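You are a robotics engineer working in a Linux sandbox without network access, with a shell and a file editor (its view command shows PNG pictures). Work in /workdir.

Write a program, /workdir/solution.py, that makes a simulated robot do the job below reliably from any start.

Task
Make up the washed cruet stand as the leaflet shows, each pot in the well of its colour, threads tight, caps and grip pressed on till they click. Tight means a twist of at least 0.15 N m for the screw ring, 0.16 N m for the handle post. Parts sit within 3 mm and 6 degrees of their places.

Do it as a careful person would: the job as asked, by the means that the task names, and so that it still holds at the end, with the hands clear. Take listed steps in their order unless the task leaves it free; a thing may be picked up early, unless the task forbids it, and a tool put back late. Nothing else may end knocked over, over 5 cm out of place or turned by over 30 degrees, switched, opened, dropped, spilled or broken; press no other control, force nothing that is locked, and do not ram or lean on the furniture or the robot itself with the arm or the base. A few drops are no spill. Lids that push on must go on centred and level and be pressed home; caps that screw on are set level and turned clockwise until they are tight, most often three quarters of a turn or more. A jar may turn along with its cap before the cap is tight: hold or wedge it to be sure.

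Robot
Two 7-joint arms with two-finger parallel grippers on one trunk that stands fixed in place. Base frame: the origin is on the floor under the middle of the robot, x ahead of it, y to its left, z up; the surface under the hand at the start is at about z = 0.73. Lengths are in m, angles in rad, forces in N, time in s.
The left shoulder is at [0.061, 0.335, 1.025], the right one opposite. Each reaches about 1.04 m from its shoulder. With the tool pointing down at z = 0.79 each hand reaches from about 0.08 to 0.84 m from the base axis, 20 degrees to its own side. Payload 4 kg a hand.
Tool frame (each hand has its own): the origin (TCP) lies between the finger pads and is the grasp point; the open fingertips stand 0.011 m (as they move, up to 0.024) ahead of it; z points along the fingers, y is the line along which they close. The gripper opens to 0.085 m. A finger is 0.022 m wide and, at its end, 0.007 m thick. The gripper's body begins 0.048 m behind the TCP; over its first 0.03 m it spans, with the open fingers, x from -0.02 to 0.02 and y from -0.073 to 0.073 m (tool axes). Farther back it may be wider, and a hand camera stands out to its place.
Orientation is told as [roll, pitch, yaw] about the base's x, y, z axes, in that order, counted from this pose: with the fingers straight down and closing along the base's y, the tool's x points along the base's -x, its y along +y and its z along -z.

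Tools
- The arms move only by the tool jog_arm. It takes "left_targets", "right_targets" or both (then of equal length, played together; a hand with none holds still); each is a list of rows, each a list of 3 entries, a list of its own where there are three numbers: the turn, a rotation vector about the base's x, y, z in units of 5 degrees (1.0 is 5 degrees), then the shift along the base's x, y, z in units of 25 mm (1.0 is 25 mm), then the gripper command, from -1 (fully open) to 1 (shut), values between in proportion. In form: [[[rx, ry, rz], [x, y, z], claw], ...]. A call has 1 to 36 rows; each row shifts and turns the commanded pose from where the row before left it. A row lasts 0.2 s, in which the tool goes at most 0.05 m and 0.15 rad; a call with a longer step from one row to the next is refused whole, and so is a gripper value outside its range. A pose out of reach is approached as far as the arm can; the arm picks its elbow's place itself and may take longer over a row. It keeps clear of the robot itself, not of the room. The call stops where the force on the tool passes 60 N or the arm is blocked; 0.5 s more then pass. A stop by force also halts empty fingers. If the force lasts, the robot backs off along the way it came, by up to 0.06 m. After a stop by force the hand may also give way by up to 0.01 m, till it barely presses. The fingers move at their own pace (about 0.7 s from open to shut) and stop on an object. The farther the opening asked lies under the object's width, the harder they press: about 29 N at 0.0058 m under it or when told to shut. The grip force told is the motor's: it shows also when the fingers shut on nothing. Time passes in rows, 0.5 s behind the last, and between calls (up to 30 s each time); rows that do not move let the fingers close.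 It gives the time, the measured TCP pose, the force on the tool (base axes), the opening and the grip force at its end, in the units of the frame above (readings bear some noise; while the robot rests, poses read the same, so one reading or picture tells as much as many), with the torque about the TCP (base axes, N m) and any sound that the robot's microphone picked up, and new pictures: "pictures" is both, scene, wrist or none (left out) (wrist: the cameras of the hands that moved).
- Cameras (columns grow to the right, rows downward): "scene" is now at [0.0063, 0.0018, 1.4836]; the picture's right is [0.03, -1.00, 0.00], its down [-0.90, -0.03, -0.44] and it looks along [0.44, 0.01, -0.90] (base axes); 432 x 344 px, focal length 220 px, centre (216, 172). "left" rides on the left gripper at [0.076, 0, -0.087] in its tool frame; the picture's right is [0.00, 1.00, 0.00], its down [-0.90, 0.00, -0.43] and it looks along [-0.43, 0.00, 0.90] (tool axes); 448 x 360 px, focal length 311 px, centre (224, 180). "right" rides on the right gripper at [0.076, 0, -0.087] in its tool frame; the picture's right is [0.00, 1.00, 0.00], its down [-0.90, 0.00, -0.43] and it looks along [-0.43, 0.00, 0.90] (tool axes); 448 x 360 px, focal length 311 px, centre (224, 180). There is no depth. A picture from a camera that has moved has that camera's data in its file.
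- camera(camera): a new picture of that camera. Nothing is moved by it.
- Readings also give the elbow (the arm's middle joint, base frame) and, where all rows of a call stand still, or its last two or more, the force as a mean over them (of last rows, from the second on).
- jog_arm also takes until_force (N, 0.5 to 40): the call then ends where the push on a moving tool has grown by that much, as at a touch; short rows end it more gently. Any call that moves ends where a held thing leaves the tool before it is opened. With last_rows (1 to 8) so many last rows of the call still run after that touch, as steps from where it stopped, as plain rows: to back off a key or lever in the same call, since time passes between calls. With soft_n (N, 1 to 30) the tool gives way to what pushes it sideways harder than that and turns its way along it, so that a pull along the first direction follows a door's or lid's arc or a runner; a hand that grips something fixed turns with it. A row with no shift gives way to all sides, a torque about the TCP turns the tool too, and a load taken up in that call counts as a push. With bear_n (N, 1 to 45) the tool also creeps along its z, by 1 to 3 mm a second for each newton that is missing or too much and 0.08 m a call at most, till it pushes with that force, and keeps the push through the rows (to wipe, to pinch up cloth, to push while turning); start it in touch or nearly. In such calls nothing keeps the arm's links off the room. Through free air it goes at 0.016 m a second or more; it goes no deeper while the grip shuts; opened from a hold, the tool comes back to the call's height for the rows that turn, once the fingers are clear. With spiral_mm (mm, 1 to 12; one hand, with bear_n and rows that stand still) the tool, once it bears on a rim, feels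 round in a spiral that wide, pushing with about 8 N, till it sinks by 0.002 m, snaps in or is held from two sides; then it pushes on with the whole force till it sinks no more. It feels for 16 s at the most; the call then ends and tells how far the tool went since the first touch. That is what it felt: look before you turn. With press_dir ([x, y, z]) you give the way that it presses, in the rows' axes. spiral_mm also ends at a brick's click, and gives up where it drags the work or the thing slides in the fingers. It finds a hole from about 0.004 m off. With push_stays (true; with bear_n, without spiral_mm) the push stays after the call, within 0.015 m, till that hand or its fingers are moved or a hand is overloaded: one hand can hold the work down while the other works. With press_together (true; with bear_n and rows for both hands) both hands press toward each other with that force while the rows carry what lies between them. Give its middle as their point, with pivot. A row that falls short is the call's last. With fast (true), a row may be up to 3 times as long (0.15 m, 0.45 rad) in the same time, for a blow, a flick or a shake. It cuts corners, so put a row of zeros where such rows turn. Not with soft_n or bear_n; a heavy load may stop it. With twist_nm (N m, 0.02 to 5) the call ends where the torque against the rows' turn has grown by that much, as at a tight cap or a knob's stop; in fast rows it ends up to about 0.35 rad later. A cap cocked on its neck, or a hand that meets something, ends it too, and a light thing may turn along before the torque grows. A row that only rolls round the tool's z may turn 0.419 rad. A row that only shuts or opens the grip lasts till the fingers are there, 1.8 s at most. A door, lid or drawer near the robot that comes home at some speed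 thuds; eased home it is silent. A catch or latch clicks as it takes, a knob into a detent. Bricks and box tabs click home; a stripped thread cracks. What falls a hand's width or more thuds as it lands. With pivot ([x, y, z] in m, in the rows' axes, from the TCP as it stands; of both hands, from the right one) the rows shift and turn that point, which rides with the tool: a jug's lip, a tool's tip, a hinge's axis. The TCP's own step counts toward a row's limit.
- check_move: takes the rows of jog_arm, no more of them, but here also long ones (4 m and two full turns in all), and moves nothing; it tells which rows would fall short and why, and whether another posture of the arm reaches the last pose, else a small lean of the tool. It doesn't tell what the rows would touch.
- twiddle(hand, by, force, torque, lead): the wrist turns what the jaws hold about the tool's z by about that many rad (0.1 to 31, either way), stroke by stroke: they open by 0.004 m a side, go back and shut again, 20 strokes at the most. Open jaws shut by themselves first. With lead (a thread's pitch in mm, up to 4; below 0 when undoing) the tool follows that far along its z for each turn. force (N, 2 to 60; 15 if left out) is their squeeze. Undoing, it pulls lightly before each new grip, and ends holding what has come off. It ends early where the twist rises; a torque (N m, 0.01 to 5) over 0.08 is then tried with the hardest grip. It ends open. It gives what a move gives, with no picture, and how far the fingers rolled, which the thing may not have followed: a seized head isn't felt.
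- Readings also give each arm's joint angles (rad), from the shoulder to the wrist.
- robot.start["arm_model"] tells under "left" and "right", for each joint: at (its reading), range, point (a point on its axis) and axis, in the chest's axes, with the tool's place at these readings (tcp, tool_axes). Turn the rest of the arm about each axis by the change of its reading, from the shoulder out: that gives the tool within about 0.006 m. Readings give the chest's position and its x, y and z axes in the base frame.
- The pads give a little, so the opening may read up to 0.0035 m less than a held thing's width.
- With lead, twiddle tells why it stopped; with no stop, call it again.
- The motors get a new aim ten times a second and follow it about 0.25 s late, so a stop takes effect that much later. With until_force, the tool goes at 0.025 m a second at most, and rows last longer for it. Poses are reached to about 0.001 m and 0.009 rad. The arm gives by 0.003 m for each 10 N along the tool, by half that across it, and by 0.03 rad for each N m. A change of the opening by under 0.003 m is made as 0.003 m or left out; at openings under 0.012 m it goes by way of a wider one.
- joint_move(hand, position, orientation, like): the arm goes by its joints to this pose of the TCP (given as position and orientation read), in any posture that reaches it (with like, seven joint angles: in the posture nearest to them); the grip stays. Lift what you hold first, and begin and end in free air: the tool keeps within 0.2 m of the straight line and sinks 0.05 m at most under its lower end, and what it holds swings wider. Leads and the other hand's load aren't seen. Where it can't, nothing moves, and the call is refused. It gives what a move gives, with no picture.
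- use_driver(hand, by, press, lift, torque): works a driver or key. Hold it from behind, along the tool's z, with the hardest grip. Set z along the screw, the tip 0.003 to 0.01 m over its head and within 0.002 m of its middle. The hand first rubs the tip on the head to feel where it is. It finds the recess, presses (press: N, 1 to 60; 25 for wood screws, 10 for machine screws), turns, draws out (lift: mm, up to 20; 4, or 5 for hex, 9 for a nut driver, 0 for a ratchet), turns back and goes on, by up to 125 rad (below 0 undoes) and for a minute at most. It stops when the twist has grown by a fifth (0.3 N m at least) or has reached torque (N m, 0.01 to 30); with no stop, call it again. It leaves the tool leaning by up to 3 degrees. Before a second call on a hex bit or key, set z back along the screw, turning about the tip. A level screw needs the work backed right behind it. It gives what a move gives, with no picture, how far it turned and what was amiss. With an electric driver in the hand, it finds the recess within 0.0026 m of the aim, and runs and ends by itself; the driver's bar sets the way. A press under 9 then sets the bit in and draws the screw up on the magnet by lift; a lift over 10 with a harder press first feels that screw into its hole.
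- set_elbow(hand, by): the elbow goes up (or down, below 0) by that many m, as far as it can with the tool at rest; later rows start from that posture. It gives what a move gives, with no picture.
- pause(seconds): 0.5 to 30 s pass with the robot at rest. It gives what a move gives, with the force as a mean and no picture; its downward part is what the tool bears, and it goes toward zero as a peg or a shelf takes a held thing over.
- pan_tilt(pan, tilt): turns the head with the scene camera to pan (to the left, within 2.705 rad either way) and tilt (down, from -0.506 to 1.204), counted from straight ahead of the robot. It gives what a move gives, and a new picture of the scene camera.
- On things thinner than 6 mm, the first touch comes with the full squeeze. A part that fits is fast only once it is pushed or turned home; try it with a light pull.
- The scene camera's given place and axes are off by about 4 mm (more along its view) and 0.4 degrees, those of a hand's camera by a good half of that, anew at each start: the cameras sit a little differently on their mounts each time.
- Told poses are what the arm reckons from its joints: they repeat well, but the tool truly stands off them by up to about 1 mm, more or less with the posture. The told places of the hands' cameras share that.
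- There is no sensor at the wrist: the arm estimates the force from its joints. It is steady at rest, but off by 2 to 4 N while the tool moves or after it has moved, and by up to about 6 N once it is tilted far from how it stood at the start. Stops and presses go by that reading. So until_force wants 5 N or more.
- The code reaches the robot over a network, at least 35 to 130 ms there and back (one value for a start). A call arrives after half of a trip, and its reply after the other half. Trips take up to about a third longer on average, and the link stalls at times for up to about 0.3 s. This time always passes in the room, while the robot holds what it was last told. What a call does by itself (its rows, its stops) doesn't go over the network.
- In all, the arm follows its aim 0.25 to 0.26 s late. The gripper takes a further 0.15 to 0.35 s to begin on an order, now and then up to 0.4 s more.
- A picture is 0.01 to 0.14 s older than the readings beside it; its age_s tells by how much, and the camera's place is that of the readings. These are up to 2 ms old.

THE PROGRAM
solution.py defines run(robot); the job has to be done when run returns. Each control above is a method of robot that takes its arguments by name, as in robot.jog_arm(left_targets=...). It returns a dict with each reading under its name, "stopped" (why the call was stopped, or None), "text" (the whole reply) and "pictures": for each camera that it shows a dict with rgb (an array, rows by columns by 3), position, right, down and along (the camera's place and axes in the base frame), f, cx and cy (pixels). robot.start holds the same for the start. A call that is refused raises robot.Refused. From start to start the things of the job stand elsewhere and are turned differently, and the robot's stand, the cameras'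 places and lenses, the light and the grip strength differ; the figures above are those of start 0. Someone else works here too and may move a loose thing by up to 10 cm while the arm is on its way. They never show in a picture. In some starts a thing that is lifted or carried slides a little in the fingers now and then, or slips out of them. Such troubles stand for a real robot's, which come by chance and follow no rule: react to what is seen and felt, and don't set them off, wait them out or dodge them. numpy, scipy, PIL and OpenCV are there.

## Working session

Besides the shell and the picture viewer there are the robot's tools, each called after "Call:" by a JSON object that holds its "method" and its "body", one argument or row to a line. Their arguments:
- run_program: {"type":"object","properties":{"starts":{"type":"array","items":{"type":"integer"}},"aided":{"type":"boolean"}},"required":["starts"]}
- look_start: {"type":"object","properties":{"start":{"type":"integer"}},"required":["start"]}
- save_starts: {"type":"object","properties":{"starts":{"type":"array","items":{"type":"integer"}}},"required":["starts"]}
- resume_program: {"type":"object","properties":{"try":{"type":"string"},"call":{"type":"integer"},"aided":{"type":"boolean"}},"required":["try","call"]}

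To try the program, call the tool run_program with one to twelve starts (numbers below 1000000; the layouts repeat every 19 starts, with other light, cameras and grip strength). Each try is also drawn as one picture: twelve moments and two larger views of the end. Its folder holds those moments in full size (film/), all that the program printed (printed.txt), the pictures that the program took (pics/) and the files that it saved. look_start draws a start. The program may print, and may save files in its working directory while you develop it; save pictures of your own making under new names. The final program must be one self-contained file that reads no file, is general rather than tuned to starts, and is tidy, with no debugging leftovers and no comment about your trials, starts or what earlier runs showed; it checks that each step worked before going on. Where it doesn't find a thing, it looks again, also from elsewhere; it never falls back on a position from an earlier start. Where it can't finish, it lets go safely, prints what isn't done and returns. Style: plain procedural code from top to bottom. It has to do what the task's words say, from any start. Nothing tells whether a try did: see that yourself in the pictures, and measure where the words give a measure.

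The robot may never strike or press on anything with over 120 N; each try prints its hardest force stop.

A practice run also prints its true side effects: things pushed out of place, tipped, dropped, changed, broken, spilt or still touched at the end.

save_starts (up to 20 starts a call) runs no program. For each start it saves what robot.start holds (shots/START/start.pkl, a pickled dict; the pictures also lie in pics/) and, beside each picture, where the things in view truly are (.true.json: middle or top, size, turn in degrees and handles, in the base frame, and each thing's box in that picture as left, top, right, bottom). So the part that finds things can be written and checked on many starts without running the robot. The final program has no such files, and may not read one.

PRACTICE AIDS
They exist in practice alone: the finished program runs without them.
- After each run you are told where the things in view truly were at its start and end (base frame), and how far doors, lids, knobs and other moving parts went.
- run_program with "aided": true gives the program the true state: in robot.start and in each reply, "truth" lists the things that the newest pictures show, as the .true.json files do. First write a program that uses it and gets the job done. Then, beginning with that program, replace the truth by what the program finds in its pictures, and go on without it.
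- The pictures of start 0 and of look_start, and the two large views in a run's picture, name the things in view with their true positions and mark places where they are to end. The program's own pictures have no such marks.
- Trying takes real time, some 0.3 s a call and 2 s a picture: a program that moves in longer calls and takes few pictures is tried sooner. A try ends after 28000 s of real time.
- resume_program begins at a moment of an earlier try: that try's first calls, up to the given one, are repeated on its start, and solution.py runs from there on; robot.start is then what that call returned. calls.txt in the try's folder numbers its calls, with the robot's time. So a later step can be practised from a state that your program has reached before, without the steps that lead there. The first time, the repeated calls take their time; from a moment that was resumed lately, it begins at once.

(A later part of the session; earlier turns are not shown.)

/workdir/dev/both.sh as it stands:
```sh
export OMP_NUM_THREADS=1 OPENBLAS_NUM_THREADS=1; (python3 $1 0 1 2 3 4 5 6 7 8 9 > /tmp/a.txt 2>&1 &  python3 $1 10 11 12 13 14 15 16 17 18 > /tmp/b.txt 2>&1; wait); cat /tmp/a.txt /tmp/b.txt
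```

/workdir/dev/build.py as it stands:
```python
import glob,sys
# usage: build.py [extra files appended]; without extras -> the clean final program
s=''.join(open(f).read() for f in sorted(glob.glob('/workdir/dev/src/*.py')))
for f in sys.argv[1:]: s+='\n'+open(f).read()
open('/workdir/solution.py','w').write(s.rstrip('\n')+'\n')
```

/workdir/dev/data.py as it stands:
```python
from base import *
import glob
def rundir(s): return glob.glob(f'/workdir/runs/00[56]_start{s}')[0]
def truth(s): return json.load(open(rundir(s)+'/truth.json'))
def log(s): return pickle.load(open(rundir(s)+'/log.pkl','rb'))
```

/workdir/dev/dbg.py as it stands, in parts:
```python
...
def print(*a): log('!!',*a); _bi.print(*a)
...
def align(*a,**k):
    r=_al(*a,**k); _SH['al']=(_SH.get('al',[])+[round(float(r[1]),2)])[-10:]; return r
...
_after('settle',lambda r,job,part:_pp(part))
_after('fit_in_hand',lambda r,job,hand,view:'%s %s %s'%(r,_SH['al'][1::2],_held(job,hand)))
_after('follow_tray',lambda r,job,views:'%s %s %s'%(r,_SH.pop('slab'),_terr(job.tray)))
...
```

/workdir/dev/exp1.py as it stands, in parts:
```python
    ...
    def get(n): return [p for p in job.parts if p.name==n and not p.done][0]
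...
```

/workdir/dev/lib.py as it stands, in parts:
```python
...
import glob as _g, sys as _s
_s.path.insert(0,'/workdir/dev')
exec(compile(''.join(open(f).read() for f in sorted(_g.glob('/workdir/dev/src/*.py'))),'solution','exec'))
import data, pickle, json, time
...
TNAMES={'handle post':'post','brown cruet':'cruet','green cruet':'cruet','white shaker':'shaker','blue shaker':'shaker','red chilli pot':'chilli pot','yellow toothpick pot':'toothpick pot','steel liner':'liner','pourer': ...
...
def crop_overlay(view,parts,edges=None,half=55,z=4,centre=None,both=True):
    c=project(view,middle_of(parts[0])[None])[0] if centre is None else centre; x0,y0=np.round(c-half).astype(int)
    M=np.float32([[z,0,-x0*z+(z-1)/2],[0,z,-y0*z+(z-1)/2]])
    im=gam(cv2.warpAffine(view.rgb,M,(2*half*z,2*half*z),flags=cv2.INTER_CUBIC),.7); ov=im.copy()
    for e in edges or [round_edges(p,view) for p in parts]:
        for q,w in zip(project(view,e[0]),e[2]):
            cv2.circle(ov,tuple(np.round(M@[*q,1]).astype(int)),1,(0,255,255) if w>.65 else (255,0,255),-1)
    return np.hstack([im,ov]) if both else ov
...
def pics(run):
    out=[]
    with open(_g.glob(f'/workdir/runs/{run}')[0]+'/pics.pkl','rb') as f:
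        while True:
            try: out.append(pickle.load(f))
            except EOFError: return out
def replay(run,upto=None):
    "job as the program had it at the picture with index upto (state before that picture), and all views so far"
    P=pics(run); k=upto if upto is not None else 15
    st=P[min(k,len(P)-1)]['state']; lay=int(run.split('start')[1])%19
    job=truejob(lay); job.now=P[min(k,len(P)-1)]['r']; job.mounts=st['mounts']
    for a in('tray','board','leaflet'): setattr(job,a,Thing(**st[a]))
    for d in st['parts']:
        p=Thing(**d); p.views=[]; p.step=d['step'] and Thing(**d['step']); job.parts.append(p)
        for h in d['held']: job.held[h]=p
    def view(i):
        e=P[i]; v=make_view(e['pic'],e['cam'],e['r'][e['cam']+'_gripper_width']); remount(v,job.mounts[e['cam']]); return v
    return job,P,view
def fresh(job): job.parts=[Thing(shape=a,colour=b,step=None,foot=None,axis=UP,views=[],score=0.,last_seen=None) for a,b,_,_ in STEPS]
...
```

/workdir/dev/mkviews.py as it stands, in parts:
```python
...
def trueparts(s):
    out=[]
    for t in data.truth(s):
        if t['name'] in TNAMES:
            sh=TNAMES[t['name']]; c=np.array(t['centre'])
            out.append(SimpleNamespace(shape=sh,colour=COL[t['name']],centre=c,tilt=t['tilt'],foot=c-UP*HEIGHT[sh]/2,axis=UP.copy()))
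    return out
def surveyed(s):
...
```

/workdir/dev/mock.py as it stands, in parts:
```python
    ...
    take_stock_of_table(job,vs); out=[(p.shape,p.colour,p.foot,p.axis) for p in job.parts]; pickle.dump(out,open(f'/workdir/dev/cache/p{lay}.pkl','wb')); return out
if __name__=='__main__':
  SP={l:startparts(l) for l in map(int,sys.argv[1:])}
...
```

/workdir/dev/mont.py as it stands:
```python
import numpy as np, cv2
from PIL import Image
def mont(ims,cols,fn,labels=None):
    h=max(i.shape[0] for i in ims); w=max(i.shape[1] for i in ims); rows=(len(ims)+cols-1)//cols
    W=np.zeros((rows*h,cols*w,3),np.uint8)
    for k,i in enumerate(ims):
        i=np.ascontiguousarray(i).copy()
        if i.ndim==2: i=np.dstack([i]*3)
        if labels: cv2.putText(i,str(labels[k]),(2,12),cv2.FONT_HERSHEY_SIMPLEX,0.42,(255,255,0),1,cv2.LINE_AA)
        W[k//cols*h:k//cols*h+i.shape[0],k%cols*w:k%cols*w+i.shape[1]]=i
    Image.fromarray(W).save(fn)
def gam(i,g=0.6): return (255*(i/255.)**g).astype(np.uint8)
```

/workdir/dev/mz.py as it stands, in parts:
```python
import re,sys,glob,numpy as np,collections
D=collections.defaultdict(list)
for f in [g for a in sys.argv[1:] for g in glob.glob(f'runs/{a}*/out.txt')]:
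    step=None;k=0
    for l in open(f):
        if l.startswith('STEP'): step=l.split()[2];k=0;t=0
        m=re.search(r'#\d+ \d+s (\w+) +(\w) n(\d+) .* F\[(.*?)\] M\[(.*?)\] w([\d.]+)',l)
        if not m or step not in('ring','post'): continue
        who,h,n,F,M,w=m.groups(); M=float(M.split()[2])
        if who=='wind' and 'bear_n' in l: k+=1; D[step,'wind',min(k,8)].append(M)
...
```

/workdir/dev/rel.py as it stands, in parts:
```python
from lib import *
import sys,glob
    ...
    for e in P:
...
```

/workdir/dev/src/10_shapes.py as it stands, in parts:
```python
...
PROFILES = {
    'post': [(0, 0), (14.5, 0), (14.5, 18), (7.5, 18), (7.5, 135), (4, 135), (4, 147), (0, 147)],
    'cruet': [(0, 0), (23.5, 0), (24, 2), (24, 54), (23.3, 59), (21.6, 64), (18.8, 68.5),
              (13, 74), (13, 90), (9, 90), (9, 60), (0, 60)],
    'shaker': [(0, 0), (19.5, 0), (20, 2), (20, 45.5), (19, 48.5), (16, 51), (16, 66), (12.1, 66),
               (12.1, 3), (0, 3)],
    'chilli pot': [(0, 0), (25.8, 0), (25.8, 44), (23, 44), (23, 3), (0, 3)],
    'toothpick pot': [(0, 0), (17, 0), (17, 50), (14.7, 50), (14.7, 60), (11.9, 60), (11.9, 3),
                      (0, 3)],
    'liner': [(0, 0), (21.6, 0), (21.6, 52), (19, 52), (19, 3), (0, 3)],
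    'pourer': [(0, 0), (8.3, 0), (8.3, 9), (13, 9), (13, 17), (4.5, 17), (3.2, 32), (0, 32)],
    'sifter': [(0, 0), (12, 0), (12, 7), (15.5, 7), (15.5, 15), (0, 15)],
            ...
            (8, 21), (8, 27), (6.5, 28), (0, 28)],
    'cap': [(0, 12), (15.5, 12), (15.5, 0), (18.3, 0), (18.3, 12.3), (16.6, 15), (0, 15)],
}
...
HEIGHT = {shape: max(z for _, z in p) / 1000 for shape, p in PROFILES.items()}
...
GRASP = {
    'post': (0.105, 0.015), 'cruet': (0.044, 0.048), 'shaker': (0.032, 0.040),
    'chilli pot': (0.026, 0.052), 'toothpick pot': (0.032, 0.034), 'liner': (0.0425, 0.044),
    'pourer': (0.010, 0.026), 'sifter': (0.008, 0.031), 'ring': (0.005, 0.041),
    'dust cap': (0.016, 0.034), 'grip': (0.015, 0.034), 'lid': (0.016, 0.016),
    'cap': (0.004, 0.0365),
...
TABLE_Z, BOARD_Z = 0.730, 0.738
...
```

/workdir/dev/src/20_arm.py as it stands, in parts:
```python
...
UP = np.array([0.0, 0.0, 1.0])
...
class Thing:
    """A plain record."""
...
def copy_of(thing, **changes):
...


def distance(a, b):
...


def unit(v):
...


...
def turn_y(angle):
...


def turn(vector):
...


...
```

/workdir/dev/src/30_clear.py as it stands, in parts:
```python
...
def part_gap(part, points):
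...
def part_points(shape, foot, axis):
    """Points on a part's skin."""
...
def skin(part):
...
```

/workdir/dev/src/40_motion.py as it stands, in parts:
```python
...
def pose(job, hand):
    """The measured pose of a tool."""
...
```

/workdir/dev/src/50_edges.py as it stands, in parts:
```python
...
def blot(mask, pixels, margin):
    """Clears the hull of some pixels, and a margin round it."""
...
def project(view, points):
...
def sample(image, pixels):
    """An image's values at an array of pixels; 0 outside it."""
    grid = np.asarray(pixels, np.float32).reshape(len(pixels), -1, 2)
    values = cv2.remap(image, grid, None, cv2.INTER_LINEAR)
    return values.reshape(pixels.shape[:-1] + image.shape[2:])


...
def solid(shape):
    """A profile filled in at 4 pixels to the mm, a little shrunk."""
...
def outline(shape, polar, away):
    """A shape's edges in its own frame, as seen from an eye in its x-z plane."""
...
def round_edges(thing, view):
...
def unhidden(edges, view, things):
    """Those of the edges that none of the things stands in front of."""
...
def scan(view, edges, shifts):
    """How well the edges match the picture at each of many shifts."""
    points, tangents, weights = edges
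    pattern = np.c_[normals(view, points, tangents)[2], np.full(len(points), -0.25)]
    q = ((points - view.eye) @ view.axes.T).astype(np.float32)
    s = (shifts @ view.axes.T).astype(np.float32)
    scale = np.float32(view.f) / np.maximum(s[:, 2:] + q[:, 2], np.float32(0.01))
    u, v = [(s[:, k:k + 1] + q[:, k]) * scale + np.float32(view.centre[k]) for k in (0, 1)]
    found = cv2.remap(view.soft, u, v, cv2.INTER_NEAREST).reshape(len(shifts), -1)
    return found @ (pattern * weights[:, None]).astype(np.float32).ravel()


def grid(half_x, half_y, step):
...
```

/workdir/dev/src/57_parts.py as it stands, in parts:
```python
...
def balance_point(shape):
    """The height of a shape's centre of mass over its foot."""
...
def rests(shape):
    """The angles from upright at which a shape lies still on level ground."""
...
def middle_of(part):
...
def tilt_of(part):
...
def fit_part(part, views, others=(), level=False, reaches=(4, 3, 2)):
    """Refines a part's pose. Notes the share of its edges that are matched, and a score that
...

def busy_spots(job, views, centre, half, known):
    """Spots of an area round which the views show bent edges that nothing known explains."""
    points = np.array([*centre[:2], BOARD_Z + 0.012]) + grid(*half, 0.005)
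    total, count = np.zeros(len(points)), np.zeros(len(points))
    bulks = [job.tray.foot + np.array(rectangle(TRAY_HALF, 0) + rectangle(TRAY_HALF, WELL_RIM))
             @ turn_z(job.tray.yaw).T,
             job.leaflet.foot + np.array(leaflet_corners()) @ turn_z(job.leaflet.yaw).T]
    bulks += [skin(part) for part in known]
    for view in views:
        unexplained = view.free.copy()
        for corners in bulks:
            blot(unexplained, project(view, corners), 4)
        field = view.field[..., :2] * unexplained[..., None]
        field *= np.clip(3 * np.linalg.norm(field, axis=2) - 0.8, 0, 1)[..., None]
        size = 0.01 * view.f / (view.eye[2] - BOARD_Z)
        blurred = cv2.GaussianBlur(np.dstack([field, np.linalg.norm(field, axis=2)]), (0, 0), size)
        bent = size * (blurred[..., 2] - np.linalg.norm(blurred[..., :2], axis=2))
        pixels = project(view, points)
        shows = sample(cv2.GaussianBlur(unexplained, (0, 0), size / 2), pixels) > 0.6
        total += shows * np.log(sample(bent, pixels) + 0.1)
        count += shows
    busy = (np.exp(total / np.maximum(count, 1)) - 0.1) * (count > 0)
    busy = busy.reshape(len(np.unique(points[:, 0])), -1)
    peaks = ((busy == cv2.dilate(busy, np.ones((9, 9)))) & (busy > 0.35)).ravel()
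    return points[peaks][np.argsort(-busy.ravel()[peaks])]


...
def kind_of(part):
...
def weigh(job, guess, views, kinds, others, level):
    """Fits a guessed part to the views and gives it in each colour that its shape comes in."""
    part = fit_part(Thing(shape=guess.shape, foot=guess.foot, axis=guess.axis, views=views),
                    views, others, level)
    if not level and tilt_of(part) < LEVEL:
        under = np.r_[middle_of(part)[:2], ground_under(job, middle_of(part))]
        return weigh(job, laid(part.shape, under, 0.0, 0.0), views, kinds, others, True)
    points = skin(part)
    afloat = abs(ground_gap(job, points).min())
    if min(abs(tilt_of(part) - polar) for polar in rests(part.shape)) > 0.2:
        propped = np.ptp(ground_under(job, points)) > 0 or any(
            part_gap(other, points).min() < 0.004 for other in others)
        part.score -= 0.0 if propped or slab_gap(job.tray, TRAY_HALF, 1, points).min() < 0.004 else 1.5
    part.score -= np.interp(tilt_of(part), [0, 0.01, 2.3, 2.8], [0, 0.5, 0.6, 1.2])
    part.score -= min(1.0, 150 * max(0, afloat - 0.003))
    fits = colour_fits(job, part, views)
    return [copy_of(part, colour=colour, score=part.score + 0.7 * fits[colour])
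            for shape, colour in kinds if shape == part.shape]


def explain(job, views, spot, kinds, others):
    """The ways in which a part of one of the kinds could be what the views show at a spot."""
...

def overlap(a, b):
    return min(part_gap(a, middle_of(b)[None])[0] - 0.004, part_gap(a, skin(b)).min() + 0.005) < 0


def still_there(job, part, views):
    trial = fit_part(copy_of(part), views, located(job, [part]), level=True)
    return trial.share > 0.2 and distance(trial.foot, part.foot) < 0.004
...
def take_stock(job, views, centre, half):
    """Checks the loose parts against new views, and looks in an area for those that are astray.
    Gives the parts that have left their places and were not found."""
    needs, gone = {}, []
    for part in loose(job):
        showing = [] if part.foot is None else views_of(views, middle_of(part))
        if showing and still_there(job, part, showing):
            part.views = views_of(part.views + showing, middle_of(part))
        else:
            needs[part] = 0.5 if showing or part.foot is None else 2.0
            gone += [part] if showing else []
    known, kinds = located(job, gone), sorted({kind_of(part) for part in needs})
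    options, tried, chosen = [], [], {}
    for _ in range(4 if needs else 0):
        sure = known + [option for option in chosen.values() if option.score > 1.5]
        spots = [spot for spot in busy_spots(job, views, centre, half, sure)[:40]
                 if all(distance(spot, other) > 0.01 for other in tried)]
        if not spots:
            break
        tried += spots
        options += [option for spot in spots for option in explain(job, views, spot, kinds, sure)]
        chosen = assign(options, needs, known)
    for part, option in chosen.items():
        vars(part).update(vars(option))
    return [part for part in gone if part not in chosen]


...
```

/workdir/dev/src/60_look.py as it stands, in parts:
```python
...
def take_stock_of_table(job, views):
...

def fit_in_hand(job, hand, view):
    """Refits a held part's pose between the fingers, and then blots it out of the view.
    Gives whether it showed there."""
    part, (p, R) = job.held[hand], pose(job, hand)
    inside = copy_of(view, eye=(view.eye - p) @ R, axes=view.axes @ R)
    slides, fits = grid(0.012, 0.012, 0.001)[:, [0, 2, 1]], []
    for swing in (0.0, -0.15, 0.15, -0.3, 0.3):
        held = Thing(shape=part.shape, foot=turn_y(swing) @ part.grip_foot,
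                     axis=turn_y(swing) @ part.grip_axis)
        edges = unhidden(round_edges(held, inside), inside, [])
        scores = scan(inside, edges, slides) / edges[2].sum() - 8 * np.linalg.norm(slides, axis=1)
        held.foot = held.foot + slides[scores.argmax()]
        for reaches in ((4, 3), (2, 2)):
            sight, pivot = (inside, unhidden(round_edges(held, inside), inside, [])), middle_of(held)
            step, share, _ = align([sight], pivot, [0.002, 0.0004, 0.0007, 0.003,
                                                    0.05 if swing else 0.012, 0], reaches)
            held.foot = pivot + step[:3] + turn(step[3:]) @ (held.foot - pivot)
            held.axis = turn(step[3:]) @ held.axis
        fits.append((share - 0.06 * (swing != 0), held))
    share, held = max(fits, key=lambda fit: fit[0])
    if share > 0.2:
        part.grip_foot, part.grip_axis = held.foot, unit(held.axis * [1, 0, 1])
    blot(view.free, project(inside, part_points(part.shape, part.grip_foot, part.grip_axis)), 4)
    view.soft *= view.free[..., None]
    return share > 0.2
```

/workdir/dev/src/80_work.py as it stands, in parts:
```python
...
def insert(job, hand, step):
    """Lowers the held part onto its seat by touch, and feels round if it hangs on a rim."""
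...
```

View /workdir/view/a.png

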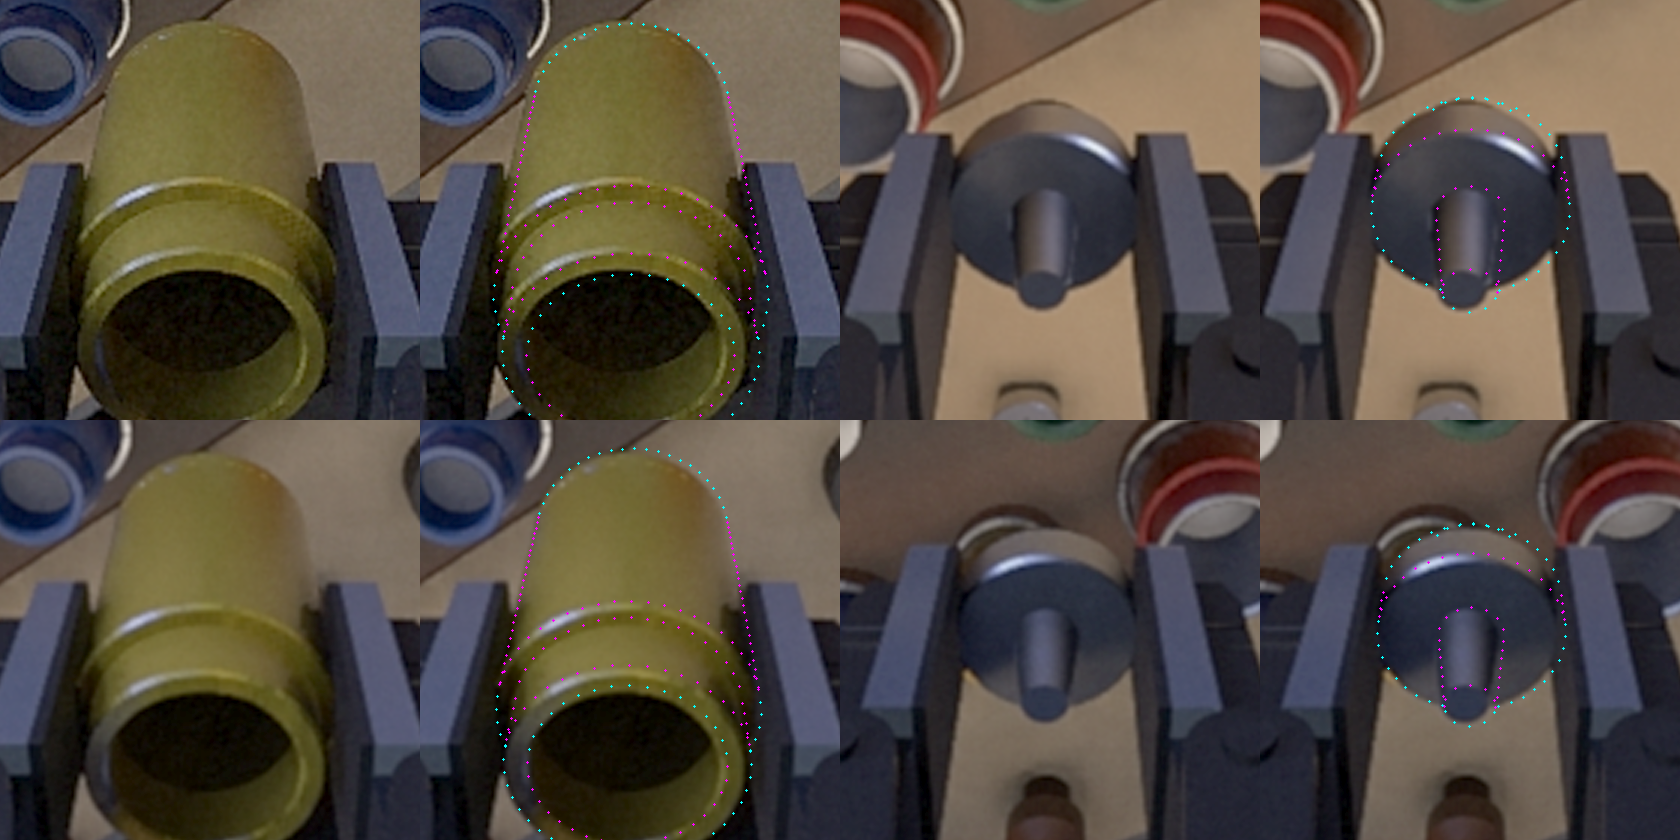

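```bash
cd /workdir && cat > dev/ed.py <<'EOF'
def sub(f,a,b):
    f='/workdir/dev/src/'+f+'.py'; s=open(f).read(); assert s.count(a)==1,(f,s.count(a),a); open(f,'w').write(s.replace(a,b))
def redef(f,name,new):
    import re
    f='/workdir/dev/src/'+f+'.py'; s=open(f).read(); m=re.search(r'^def %s\(.*?(?=^\S|\Z)'%name,s[s.index('def %s('%name):].replace('\n)','\n '),re.S|re.M)
    i=s.index('def %s('%name); m=re.search(r'\n(?=[^\s])',s[i:]); j=i+m.start()+1 if m else len(s)
    old=s[i:j]; tail=old[len(old.rstrip('\n')):]
    open(f,'w').write(s[:i]+new.strip('\n')+tail+s[j:])
EOF
python3 - <<'EOF'
import sys; sys.path.insert(0,'/workdir/dev')
from ed import *
sub('50_edges','''    grid = np.asarray(pixels, np.float32).reshape(len(pixels), -1, 2)
    values = cv2.remap(image, grid, None, cv2.INTER_LINEAR)
    return values.reshape(pixels.shape[:-1] + image.shape[2:])''','''    shape = pixels.shape[:-1] + image.shape[2:]
    if not pixels.size:
        return np.zeros(shape)
    rows = pixels.astype(np.float32).reshape(len(pixels), -1, 2)
    return cv2.remap(image, rows, None, cv2.INTER_LINEAR).reshape(shape)''')
sub('50_edges','''    points, tangents, weights = edges
    pattern =''','''    points, tangents, weights = edges
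    if not len(points):
        return np.zeros(len(shifts))
    pattern =''')
redef('60_look','fit_in_hand','''
def fit_in_hand(job, hand, view):
    """Refits a held part's pose between the fingers, where it may have slid or swung, and then
    blots it out of the view. Gives whether it showed there."""
    part, (p, R) = job.held[hand], pose(job, hand)
    inside, fits = copy_of(view, eye=(view.eye - p) @ R, axes=view.axes @ R), []
    for slide, swing in [(0.0, 0.0)] + [(0.014, swing) for swing in (0.0, -0.15, 0.15, -0.3, 0.3)]:
        held = Thing(shape=part.shape, foot=turn_y(swing) @ part.grip_foot,
                     axis=turn_y(swing) @ part.grip_axis)
        edges = unhidden(round_edges(held, inside), inside, [])
        slides = grid(slide, slide, 0.001)[:, [0, 2, 1]]
        scores = scan(inside, edges, slides) / (edges[2].sum() + 1)
        held.foot = held.foot + slides[np.argmax(scores - 15 * np.linalg.norm(slides, axis=1))]
        spread = [0.001, 0.0004, 0.0006 if slide else 0.0002, 0.003, 0.05 if swing else 0.01, 0]
        for reaches in ((4, 3), (2, 2)):
            edges, pivot = unhidden(round_edges(held, inside), inside, []), middle_of(held)
            step, share, _ = align([(inside, edges)], pivot, spread, reaches)
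            held.foot = pivot + step[:3] + turn(step[3:]) @ (held.foot - pivot)
            held.axis = turn(step[3:]) @ held.axis
        fits.append((share - 0.07 * (slide > 0) - 0.05 * (swing != 0), held))
    share, held = max(fits, key=lambda fit: fit[0])
    if share > 0.2:
        part.grip_foot, part.grip_axis = held.foot, unit(held.axis * [1, 0, 1])
    blot(view.free, project(inside, part_points(part.shape, part.grip_foot, part.grip_axis)), 4)
    view.soft *= view.free[..., None]
    return share > 0.2
''')
EOF
cat > dev/held2.py <<'EOF'
from lib import *
import sys,collections,lib
E=collections.defaultdict(list); al=align; S=[]
def al2(*a): r=al(*a); S.append(round(r[1],2)); return r
lib.align=al2
for run in sys.argv[1:]:
    P=pics(run)
    ks=[k for k,e in enumerate(P) if e['who']=='line_up' and P[k-1]['who']!='line_up' and k+1<len(P) and P[k+1]['who']=='line_up']
    for k in ks:
        job,_,view=replay(run,k,P); h=P[k]['cam']; part=job.held[h]; g0=part.grip_foot
        for j in (k,k+1):
            job.now=P[j]['r']; S.clear(); fit_in_hand(job,h,view(j))
        p,R=pose(job,h); mid=p+R@(part.grip_foot+part.grip_axis*HEIGHT[part.shape]/2)
        T=[np.array(t['centre']) for t in P[j]['truth'] or [] if TNAMES.get(t['name'])==part.shape and distance(np.array(t['centre']),mid)<.03]
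        E[part.shape].append('d%s e%s %.2f%+.2f'%(np.round((part.grip_foot-g0)*1000,1)[[0,2]],np.round((mid-T[0])@R*1000).astype(int) if T else '',S[1],max(S[3::2])-S[1]))
for s in E: print(s,' | '.join(E[s]))
EOF
sed -i 's/def replay(run,upto=None):/def replay(run,upto=None,P=None):/; s/    P=pics(run); k=upto/    P=P or pics(run); k=upto/' dev/lib.py; python3 dev/held2.py 019_start8 019_start2 019_start10
```

```text
post d[ 0.1 -0. ] e 0.51-0.01 | d[ 0. -0.] e 0.52+0.01 | d[ 0.6 -0. ] e 0.48+0.00
cruet d[-0.3 -0.2] e[ 1 -2  0] 0.44+0.01 | d[ 0.8 -0.6] e[ 0 -1  0] 0.42+0.03 | d[-0.1 -0.3] e[1 0 0] 0.49+0.00 | d[-0.1 -0.2] e[0 0 1] 0.39+0.00 | d[-0.1 -0.1] e[ 0 -1 -1] 0.48+0.00 | d[ 0.8 -0.5] e[-1 -1  0] 0.49+0.02
shaker d[-0.4 -0.2] e[ 0 -1  0] 0.49-0.01 | d[-0.6 -0.5] e[ 0 -1  0] 0.56+0.01 | d[ 0.3 -1.9] e[0 1 0] 0.48+0.00 | d[-0.6 -0.2] e[1 2 0] 0.51+0.00 | d[-0.6 -0.1] e[0 0 0] 0.53+0.00 | d[-0.7  0.2] e[ 0  0 -1] 0.64+0.02
chilli pot d[-0.1 -0.2] e[1 0 0] 0.43+0.00 | d[-0.  -0.4] e[ 0 -1  0] 0.43+0.02 | d[0.3 0. ] e[ 0  0 -1] 0.57-0.01
toothpick pot d[1.  0.5] e[ 0 -1  0] 0.48+0.05 | d[-0.7  0.5] e[ 0 -1  0] 0.41+0.06 | d[-0.7  0.3] e[0 0 1] 0.51+0.00
liner d[-0.7 -0.2] e[ 0 -1  0] 0.55+0.00 | d[-0.1 -0.2] e[ 0  0 -1] 0.46+0.02 | d[ 0.7 -2.3] e[ 1  1 -1] 0.46+0.07
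pourer d[-2.2  3. ] e[-1  0  2] 0.42+0.13 | d[-0.9  0. ] e[-1 -1  1] 0.46+0.01 | d[-0.7  0.2] e[0 0 0] 0.45+0.05 | d[-0.6  0.2] e[-1  0  0] 0.46+0.03 | d[-3.   3.1] e[-2  1  2] 0.50+0.14 | d[-1.8  1.6] e[-1  0  0] 0.54+0.08
sifter d[-0.   0.1] e[ 1 -1  0] 0.60+0.00 | d[-0.5 -0.2] e[ 0 -1  1] 0.58+0.01 | d[0.9 0.1] e[ 1  1 -1] 0.55+0.00 | d[-0.3 -0. ] e[0 2 0] 0.57+0.00 | d[0.1 0.1] e[ 1  1 -1] 0.67+0.01 | d[-0.7 -0. ] e[0 0 1] 0.64+0.00
ring d[ 0.3 -0.1] e 0.56+0.00 | d[ 0.2 -0.2] e[ 0 -1  0] 0.54+0.02 | d[-0.2 -0.2] e[ 1  2 -1] 0.54-0.01 | d[-0.3 -0.3] e[-1  0 -1] 0.48+0.01 | d[-0.4 -0.3] e 0.49+0.02 | d[0. 0.] e[ 1  0 -2] 0.53+0.00
dust cap d[0.6 0.2] e[1 0 0] 0.66+0.00 | d[0.1 0.3] e[ 1 -1  0] 0.49+0.06 | d[-0.8 -0.2] e[-2  0  0] 0.64+0.01 | d[-0.2 -0.3] e[-2  0  0] 0.55+0.02 | d[0.4 0.2] e[ 0  1 -1] 0.76+0.01 | d[-0.3  0.2] e[ 1  0 -1] 0.64+0.00
grip d[-0.2  0.1] e 0.51+0.00 | d[1.1 0.2] e 0.50+0.01 | d[ 1.2 -1.8] e 0.44+0.00
lid d[-0.   0.1] e[ 0 -1  0] 0.41+0.03 | d[-2.1  0.1] e[-2  0  0] 0.48+0.01 | d[-0.7  0.1] e[0 0 0] 0.58+0.00
cap d[-0.8 -0.1] e 0.38+0.01 | d[ 2.8 -1. ] e[1 0 0] 0.48+0.01 | d[-1.4 -0.3] e 0.34+0.03
```

```bash
cd /workdir && cat > dev/prof3.py <<'EOF'
from lib import *
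import lib
cases={'pourer':[],'toothpick pot':[],'cap':[]}
for run in ('019_start8','019_start2','019_start10'):
    P=pics(run)
    for k,e in enumerate(P[:-1]):
        if e['who']=='line_up' and P[k-1]['who']!='line_up':
            job,_,view=replay(run,k,P); h=e['cam']; part=job.held[h]
            if part.shape in cases:
                for j in (k,k+1):
                    job.now=P[j]['r']; p,R=pose(job,h); v=view(j); cases[part.shape].append((copy_of(v,eye=(v.eye-p)@R,axes=v.axes@R),part.grip_foot,part.grip_axis))
def ev(shape,prof):
    PROFILES[shape]=prof; outline.cache_clear(); solid.cache_clear(); S=[];D=[]
    for v,f,a in cases[shape]:
        held=Thing(shape=shape,foot=f,axis=a); ed=unhidden(round_edges(held,v),v,[])
        S.append(align([(v,ed)],middle_of(held),[.001,.0005,.0001,.003,.01,0],(4,3,2,2))[1]); D.append(align([(v,ed)],middle_of(held),[.004,.0005,.004,.003,.01,0],(4,3,2,2,2))[0][2])
    return np.mean(S),np.median(D)*1000
F={'pourer':(lambda x:[(0,0),(8.3,0),(8.3,9),(x[0],9),(x[0],x[1]),(x[2],17),(x[3],17),(x[4],x[5]),(0,x[5])],[13,16.5,12.5,4.5,3.2,32]),
 'toothpick pot':(lambda x:[(0,0),(x[0],0),(17,1.5),(17,x[1]),(x[2],50),(x[3],50),(x[3],x[4]),(x[5],x[4]),(x[5],3),(0,3)],[16.5,49.5,16.5,14.7,60,11.9]),
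 'cap':(lambda x:[(0,12),(15.5,12),(15.5,0),(x[0],0),(x[0],x[1]),(x[2],x[3]),(0,x[3])],[18.3,12.3,16.6,15])}
for shape,(f,x) in F.items():
    print(shape,'now',np.round(ev(shape,PROFILES[shape]),2)); x=np.array(x,float); best=ev(shape,f(x))[0]
    for it in range(3):
        for i in range(len(x)):
            for d in (-.6,-.3,.3,.6):
                y=x.copy(); y[i]+=d
                try: s=ev(shape,f(y))[0]
                except Exception: continue
                if s>best+.002: best,x=s,y
    print('  ',x.round(1),np.round(ev(shape,f(x)),2))
EOF
time python3 dev/prof3.py
```

```text
pourer now [0.46 2.17]
   [13.  16.2 12.5  4.5  2.9 31.1] [0.55 0.04]
toothpick pot now [0.5  1.56]
   [16.5 49.2 16.5 14.4 60.  11.6] [0.57 0.18]
cap now [ 0.47 -0.96]
   [18.6 12.9 16.6 15. ] [ 0.53 -0.03]
real	0m8.050s
user	0m8.006s
sys	0m0.256s
```

```bash
cd /workdir && python3 - <<'EOF'
import sys; sys.path.insert(0,'/workdir/dev')
from ed import *
sub('10_shapes','''    'toothpick pot': [(0, 0), (17, 0), (17, 50), (14.7, 50), (14.7, 60), (11.9, 60), (11.9, 3),
                      (0, 3)],''','''    'toothpick pot': [(0, 0), (16.5, 0), (17, 1.5), (17, 49.2), (16.5, 50), (14.4, 50), (14.4, 60),
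                      (11.6, 60), (11.6, 3), (0, 3)],''')
sub('10_shapes','''(13, 9), (13, 17), (4.5, 17), (3.2, 32), (0, 32)],''','''(13, 9), (13, 16.2), (12.5, 17), (4.5, 17), (2.9, 31.3),
               (0, 31.3)],''')
sub('10_shapes','''(18.3, 0), (18.3, 12.3), (16.6, 15)''','''(18.6, 0), (18.6, 12.9), (16.6, 15)''')
EOF
python3 dev/held2.py 019_start8 019_start2 019_start10 | grep -E "^(pourer|tooth|cap)"; python3 -c "
import sys; sys.path.insert(0,'dev')
from lib import *
for s in GRASP: print(s,np.round(np.degrees(rests(s))),round(balance_point(s)*1000,1))"
```

```text
toothpick pot d[1.3 0.2] e[ 0 -1  0] 0.54+0.01 | d[-0.2  0.1] e[ 0 -1  0] 0.47+0.01 | d[-0.3 -0.2] e[0 0 1] 0.53+0.00
pourer d[-0.5  0.1] e[1 0 0] 0.51+0.02 | d[-0.8 -0.1] e[-1 -1  1] 0.46+0.01 | d[-0.7  0.1] e[0 0 0] 0.51+0.00 | d[-0.6  0. ] e[-1  0  0] 0.51-0.01 | d[-1.1  0. ] e[ 0  0 -1] 0.62+0.01 | d[-0.9  0. ] e[ 0  0 -1] 0.66+0.00
cap d[-0.9  0. ] e 0.44+0.01 | d[2.1 0. ] e[0 0 1] 0.54+0.00 | d[-1.6 -0.1] e 0.41-0.01
post [  0.  93. 180.] 53.6
cruet [  0.  90. 180.] 35.2
shaker [  0.  90. 180.] 28.0
chilli pot [  0.  90. 180.] 17.5
toothpick pot [  0.  90. 180.] 26.5
liner [  0.  90. 180.] 21.7
pourer [  0.  62.  90. 124. 180.] 11.5
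sifter [  0.  63.  90. 180.] 8.4
ring [  0.  90. 180.] 10.7
dust cap [  0.  90. 180.] 21.3
grip [  0.  71.  90. 135. 180.] 21.1
lid [  0. 133. 180.] 8.8
cap [  0.  90. 180.] 9.3
```

```bash
cd /workdir && python3 - <<'EOF'
import sys; sys.path.insert(0,'/workdir/dev')
from ed import *
sub('57_parts','''def busy_spots(job, views, centre, half, known):
    """Spots of an area round which the views show bent edges that nothing known explains."""
    points = np.array([*centre[:2], BOARD_Z + 0.012]) + grid(*half, 0.005)''','''def busy_spots(job, views, centre, half, height, known):
    """Spots of an area over which the views show bent edges that nothing known explains."""
    points = np.array([*centre[:2], BOARD_Z + height]) + grid(*half, 0.005)''')
sub('57_parts','''    return points[peaks][np.argsort(-busy.ravel()[peaks])]''','''    return points[peaks][np.argsort(-busy.ravel()[peaks])] + (0.012 - height) * UP''')
sub('57_parts','''    for _ in range(4 if needs else 0):
        sure = known + [option for option in chosen.values() if option.score > 1.5]
        spots = [spot for spot in busy_spots(job, views, centre, half, sure)[:40]
                 if all(distance(spot, other) > 0.01 for other in tried)]
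        if not spots:
            break
        tried += spots''','''    for height in (0.012, 0.012, 0.088, 0.055, 0.03, 0.012) if needs else ():
        sure = {part: option for part, option in chosen.items() if option.score > 1.5}
        if height > 0.012 and not any(HEIGHT[part.shape] > height for part in needs
                                      if needs[part] < 1 and part not in sure):
            continue
        sure = known + list(sure.values())
        spots = [spot for spot in busy_spots(job, views, centre, half, height, sure)[:40]
                 if all(distance(spot, other) > 0.01 for other in tried)]
        tried += spots''')
EOF
cat > dev/t_det.py <<'EOF'
from mkviews import *
import sys
def report(s,job,P,dt):
    out=[]
    for p in job.parts:
        if p.foot is None: out.append('MISSING %s %s'%(p.colour,p.shape)); continue
        T=[t for t in P if (t.shape,t.colour)==(p.shape,p.colour)]
        if not T: continue
        t=min(T,key=lambda t:np.linalg.norm(t.centre-middle_of(p))); e=(middle_of(p)-t.centre)*1000; tl=np.degrees(tilt_of(p))
        if np.linalg.norm(e)>4 or abs(tl-t.tilt)>6 or p.score<.9: out.append('%s %s e%s tilt %d/%d sh%.2f sc%.1f'%(p.colour,p.shape,np.round(e).astype(int),tl,t.tilt,p.share,p.score))
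    print(s,'%.0fs'%dt,'; '.join(out))
if __name__=='__main__':
  for s in sys.argv[1:]:
    if s.isdigit(): job,vs=surveyed(int(s)); lay=int(s)
    else: job,_,view=replay(s); vs=[view(i) for i in range(1,15)]; lay=int(s.split('start')[1])%19
    fresh(job); t0=time.time(); take_stock_of_table(job,vs); report(s,job,trueparts(lay),time.time()-t0)
EOF
python3 dev/t_det.py 019_start7; bash dev/both.sh dev/t_det.py
```

```text
019_start7 47s steel post e[-1 -3  2] tilt 0/0 sh0.39 sc1.6; steel pourer e[-1  0  0] tilt 0/0 sh0.35 sc0.9; steel sifter e[ 2 -6  2] tilt 0/0 sh0.42 sc1.2; black ring e[-1 -3  2] tilt 0/0 sh0.49 sc2.4; brown grip e[ 5 -5  1] tilt 0/0 sh0.36 sc0.8; yellow cap e[101  94   2] tilt 0/18 sh0.46 sc1.3
0 18s 
1 20s 
2 14s 
3 33s steel sifter e[-220   -5    0] tilt 0/0 sh0.43 sc1.2
4 11s 
5 11s steel sifter e[-98  99   4] tilt 0/29 sh0.42 sc1.2
6 16s 
7 10s 
8 13s 
9 14s red chilli pot e[ 3  1 -4] tilt 14/14 sh0.64 sc3.9
10 14s 
11 21s 
12 15s steel liner e[ 3  0 -4] tilt 20/19 sh0.65 sc3.8
13 11s 
14 19s 
15 14s 
16 15s 
17 20s steel sifter e[-23  28   1] tilt 0/0 sh0.40 sc1.2
18 26s steel pourer e[ 1  0 -1] tilt 65/65 sh0.38 sc0.5
```

```bash
cd /workdir && rm -f view/*.png; cat > dev/gh.py <<'EOF'
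from t_det import *
print([(e['n'],e['who']) for e in pics('019_start7')[7:18]])
rows=[]
for s in (3,5,17):
    job,vs=surveyed(s); fresh(job); take_stock_of_table(job,vs); P=[t for t in trueparts(s) if t.shape=='sifter']
    for p in job.parts:
        if p.shape=='sifter':
            print(s,pp(p),len(p.views),[np.round(t.centre,3) for t in P])
            if min(distance(t.centre,middle_of(p)) for t in P)>.01:
                ims=[crop_overlay(v,[p],half=40,z=3,both=False) for v in p.views]; rows.append(np.hstack(ims+[0*ims[0]]*(4-len(ims))))
cv2.imwrite('view/a.png',np.vstack(rows)[...,::-1])
EOF
python3 dev/gh.py
```

```text
[(10, 'view_of'), (12, 'view_of'), (13, 'view_of'), (14, 'view_of'), (15, 'view_of'), (18, 'view_of'), (19, 'view_of'), (20, 'view_of'), (21, 'view_of'), (22, 'pick_up'), (23, 'pick_up')]
3 steel sifter [ 0.335 -0.109  0.746] tilt 0 sh 0.52 sc 2.2 3 [array([ 0.62 , -0.424,  0.745]), array([ 0.335, -0.109,  0.745])]
3 steel sifter [ 0.4   -0.429  0.745] tilt 0 sh 0.43 sc 1.2 4 [array([ 0.62 , -0.424,  0.745]), array([ 0.335, -0.109,  0.745])]
5 steel sifter [ 0.598 -0.429  0.741] tilt 31 sh 0.57 sc 2.0 3 [array([ 0.733, -0.389,  0.742]), array([ 0.598, -0.429,  0.741])]
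5 steel sifter [ 0.5   -0.33   0.745] tilt 0 sh 0.42 sc 1.2 4 [array([ 0.733, -0.389,  0.742]), array([ 0.598, -0.429,  0.741])]
17 steel sifter [ 0.339 -0.074  0.746] tilt 0 sh 0.57 sc 2.6 3 [array([ 0.623, -0.313,  0.745]), array([ 0.339, -0.074,  0.745])]
17 steel sifter [ 0.6   -0.285  0.746] tilt 0 sh 0.40 sc 1.2 4 [array([ 0.623, -0.313,  0.745]), array([ 0.339, -0.074,  0.745])]
```

View /workdir/view/a.png

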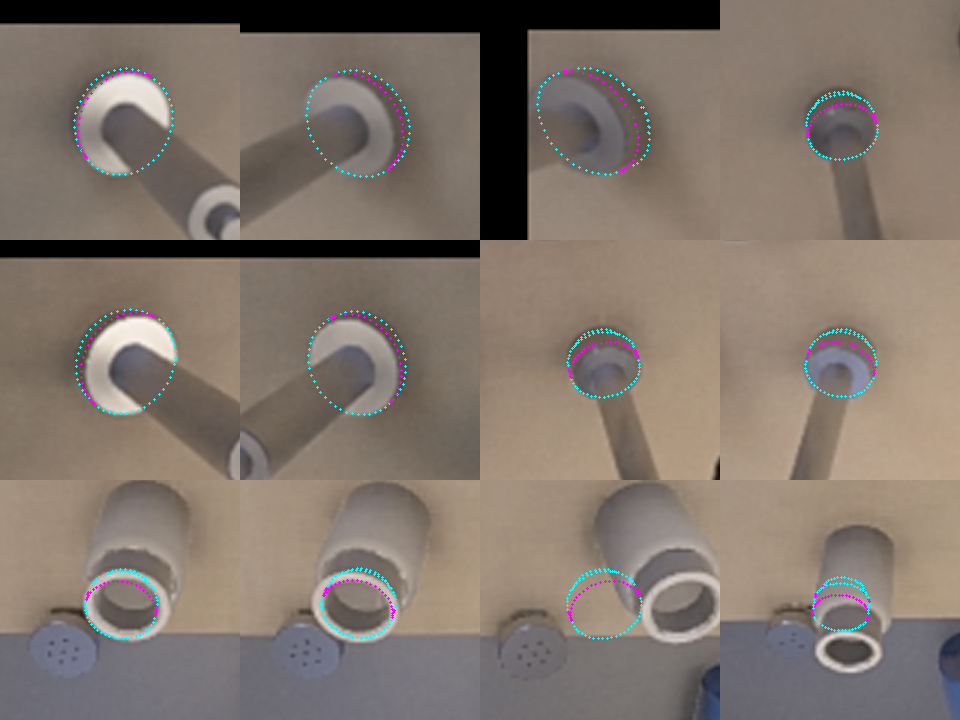

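```bash
cd /workdir && python3 - <<'EOF'
import sys; sys.path.insert(0,'/workdir/dev')
from ed import *
redef('57_parts','overlap','''
def overlap(a, b):
    return distance(a.foot, b.foot) < 0.2 and any(
        part_gap(one, middle_of(other)[None])[0] < 0.004 or part_gap(one, skin(other)).min() < -0.005
        for one, other in ((a, b), (b, a)))
''')
sub('57_parts','''        options += [option for spot in spots for option in explain(job, views, spot, kinds, sure)]
''','''        options = [option if option.score > 1.5 else
                   weigh(job, option, option.views, [kind_of(option)], sure, option.level)[0]
                   for option in options
                   if option.score > 1.5 or option.score > 0.2 and not any(
                       overlap(option, other) for other in sure)]
        options += [option for spot in spots for option in explain(job, views, spot, kinds, sure)]
''')
sub('57_parts','''    part = fit_part(Thing(shape=guess.shape, foot=guess.foot, axis=guess.axis, views=views),
                    views, others, level)''','''    part = Thing(shape=guess.shape, foot=guess.foot, axis=guess.axis, views=views, level=level)
    fit_part(part, views, others, level)''')
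EOF
cat >> dev/lib.py <<'EOF'
def survey_of(run):
    P=pics(run); k=min(i for i,e in enumerate(P) if e['who']=='pick_up' or e['state']['mounts']['left'].any()); job,_,view=replay(run,k,P)
    return job,[view(i) for i in range(1,k) if P[i]['cam']!='scene' and P[i+1]['n']-P[i]['n']!=3]
EOF
sed -i 's/else: job,_,view=replay(s); vs=\[view(i) for i in range(1,15)\];/else: job,vs=survey_of(s);/' dev/t_det.py
python3 dev/t_det.py 019_start7; bash dev/both.sh dev/t_det.py
```

```text
019_start7 24s 
0 21s 
1 20s 
2 13s 
3 32s 
4 11s 
5 10s 
6 17s 
7 11s 
8 13s 
9 15s red chilli pot e[ 3  1 -4] tilt 14/14 sh0.64 sc3.9
10 15s 
11 20s 
12 14s steel liner e[ 3  0 -4] tilt 20/19 sh0.65 sc3.8
13 10s 
14 19s 
15 13s 
16 14s 
17 21s 
18 28s steel pourer e[ 1  1 -1] tilt 65/65 sh0.39 sc0.6
```

```bash
cd /workdir && python3 dev/build.py dev/dbg.py
```

```text
(no output)
```

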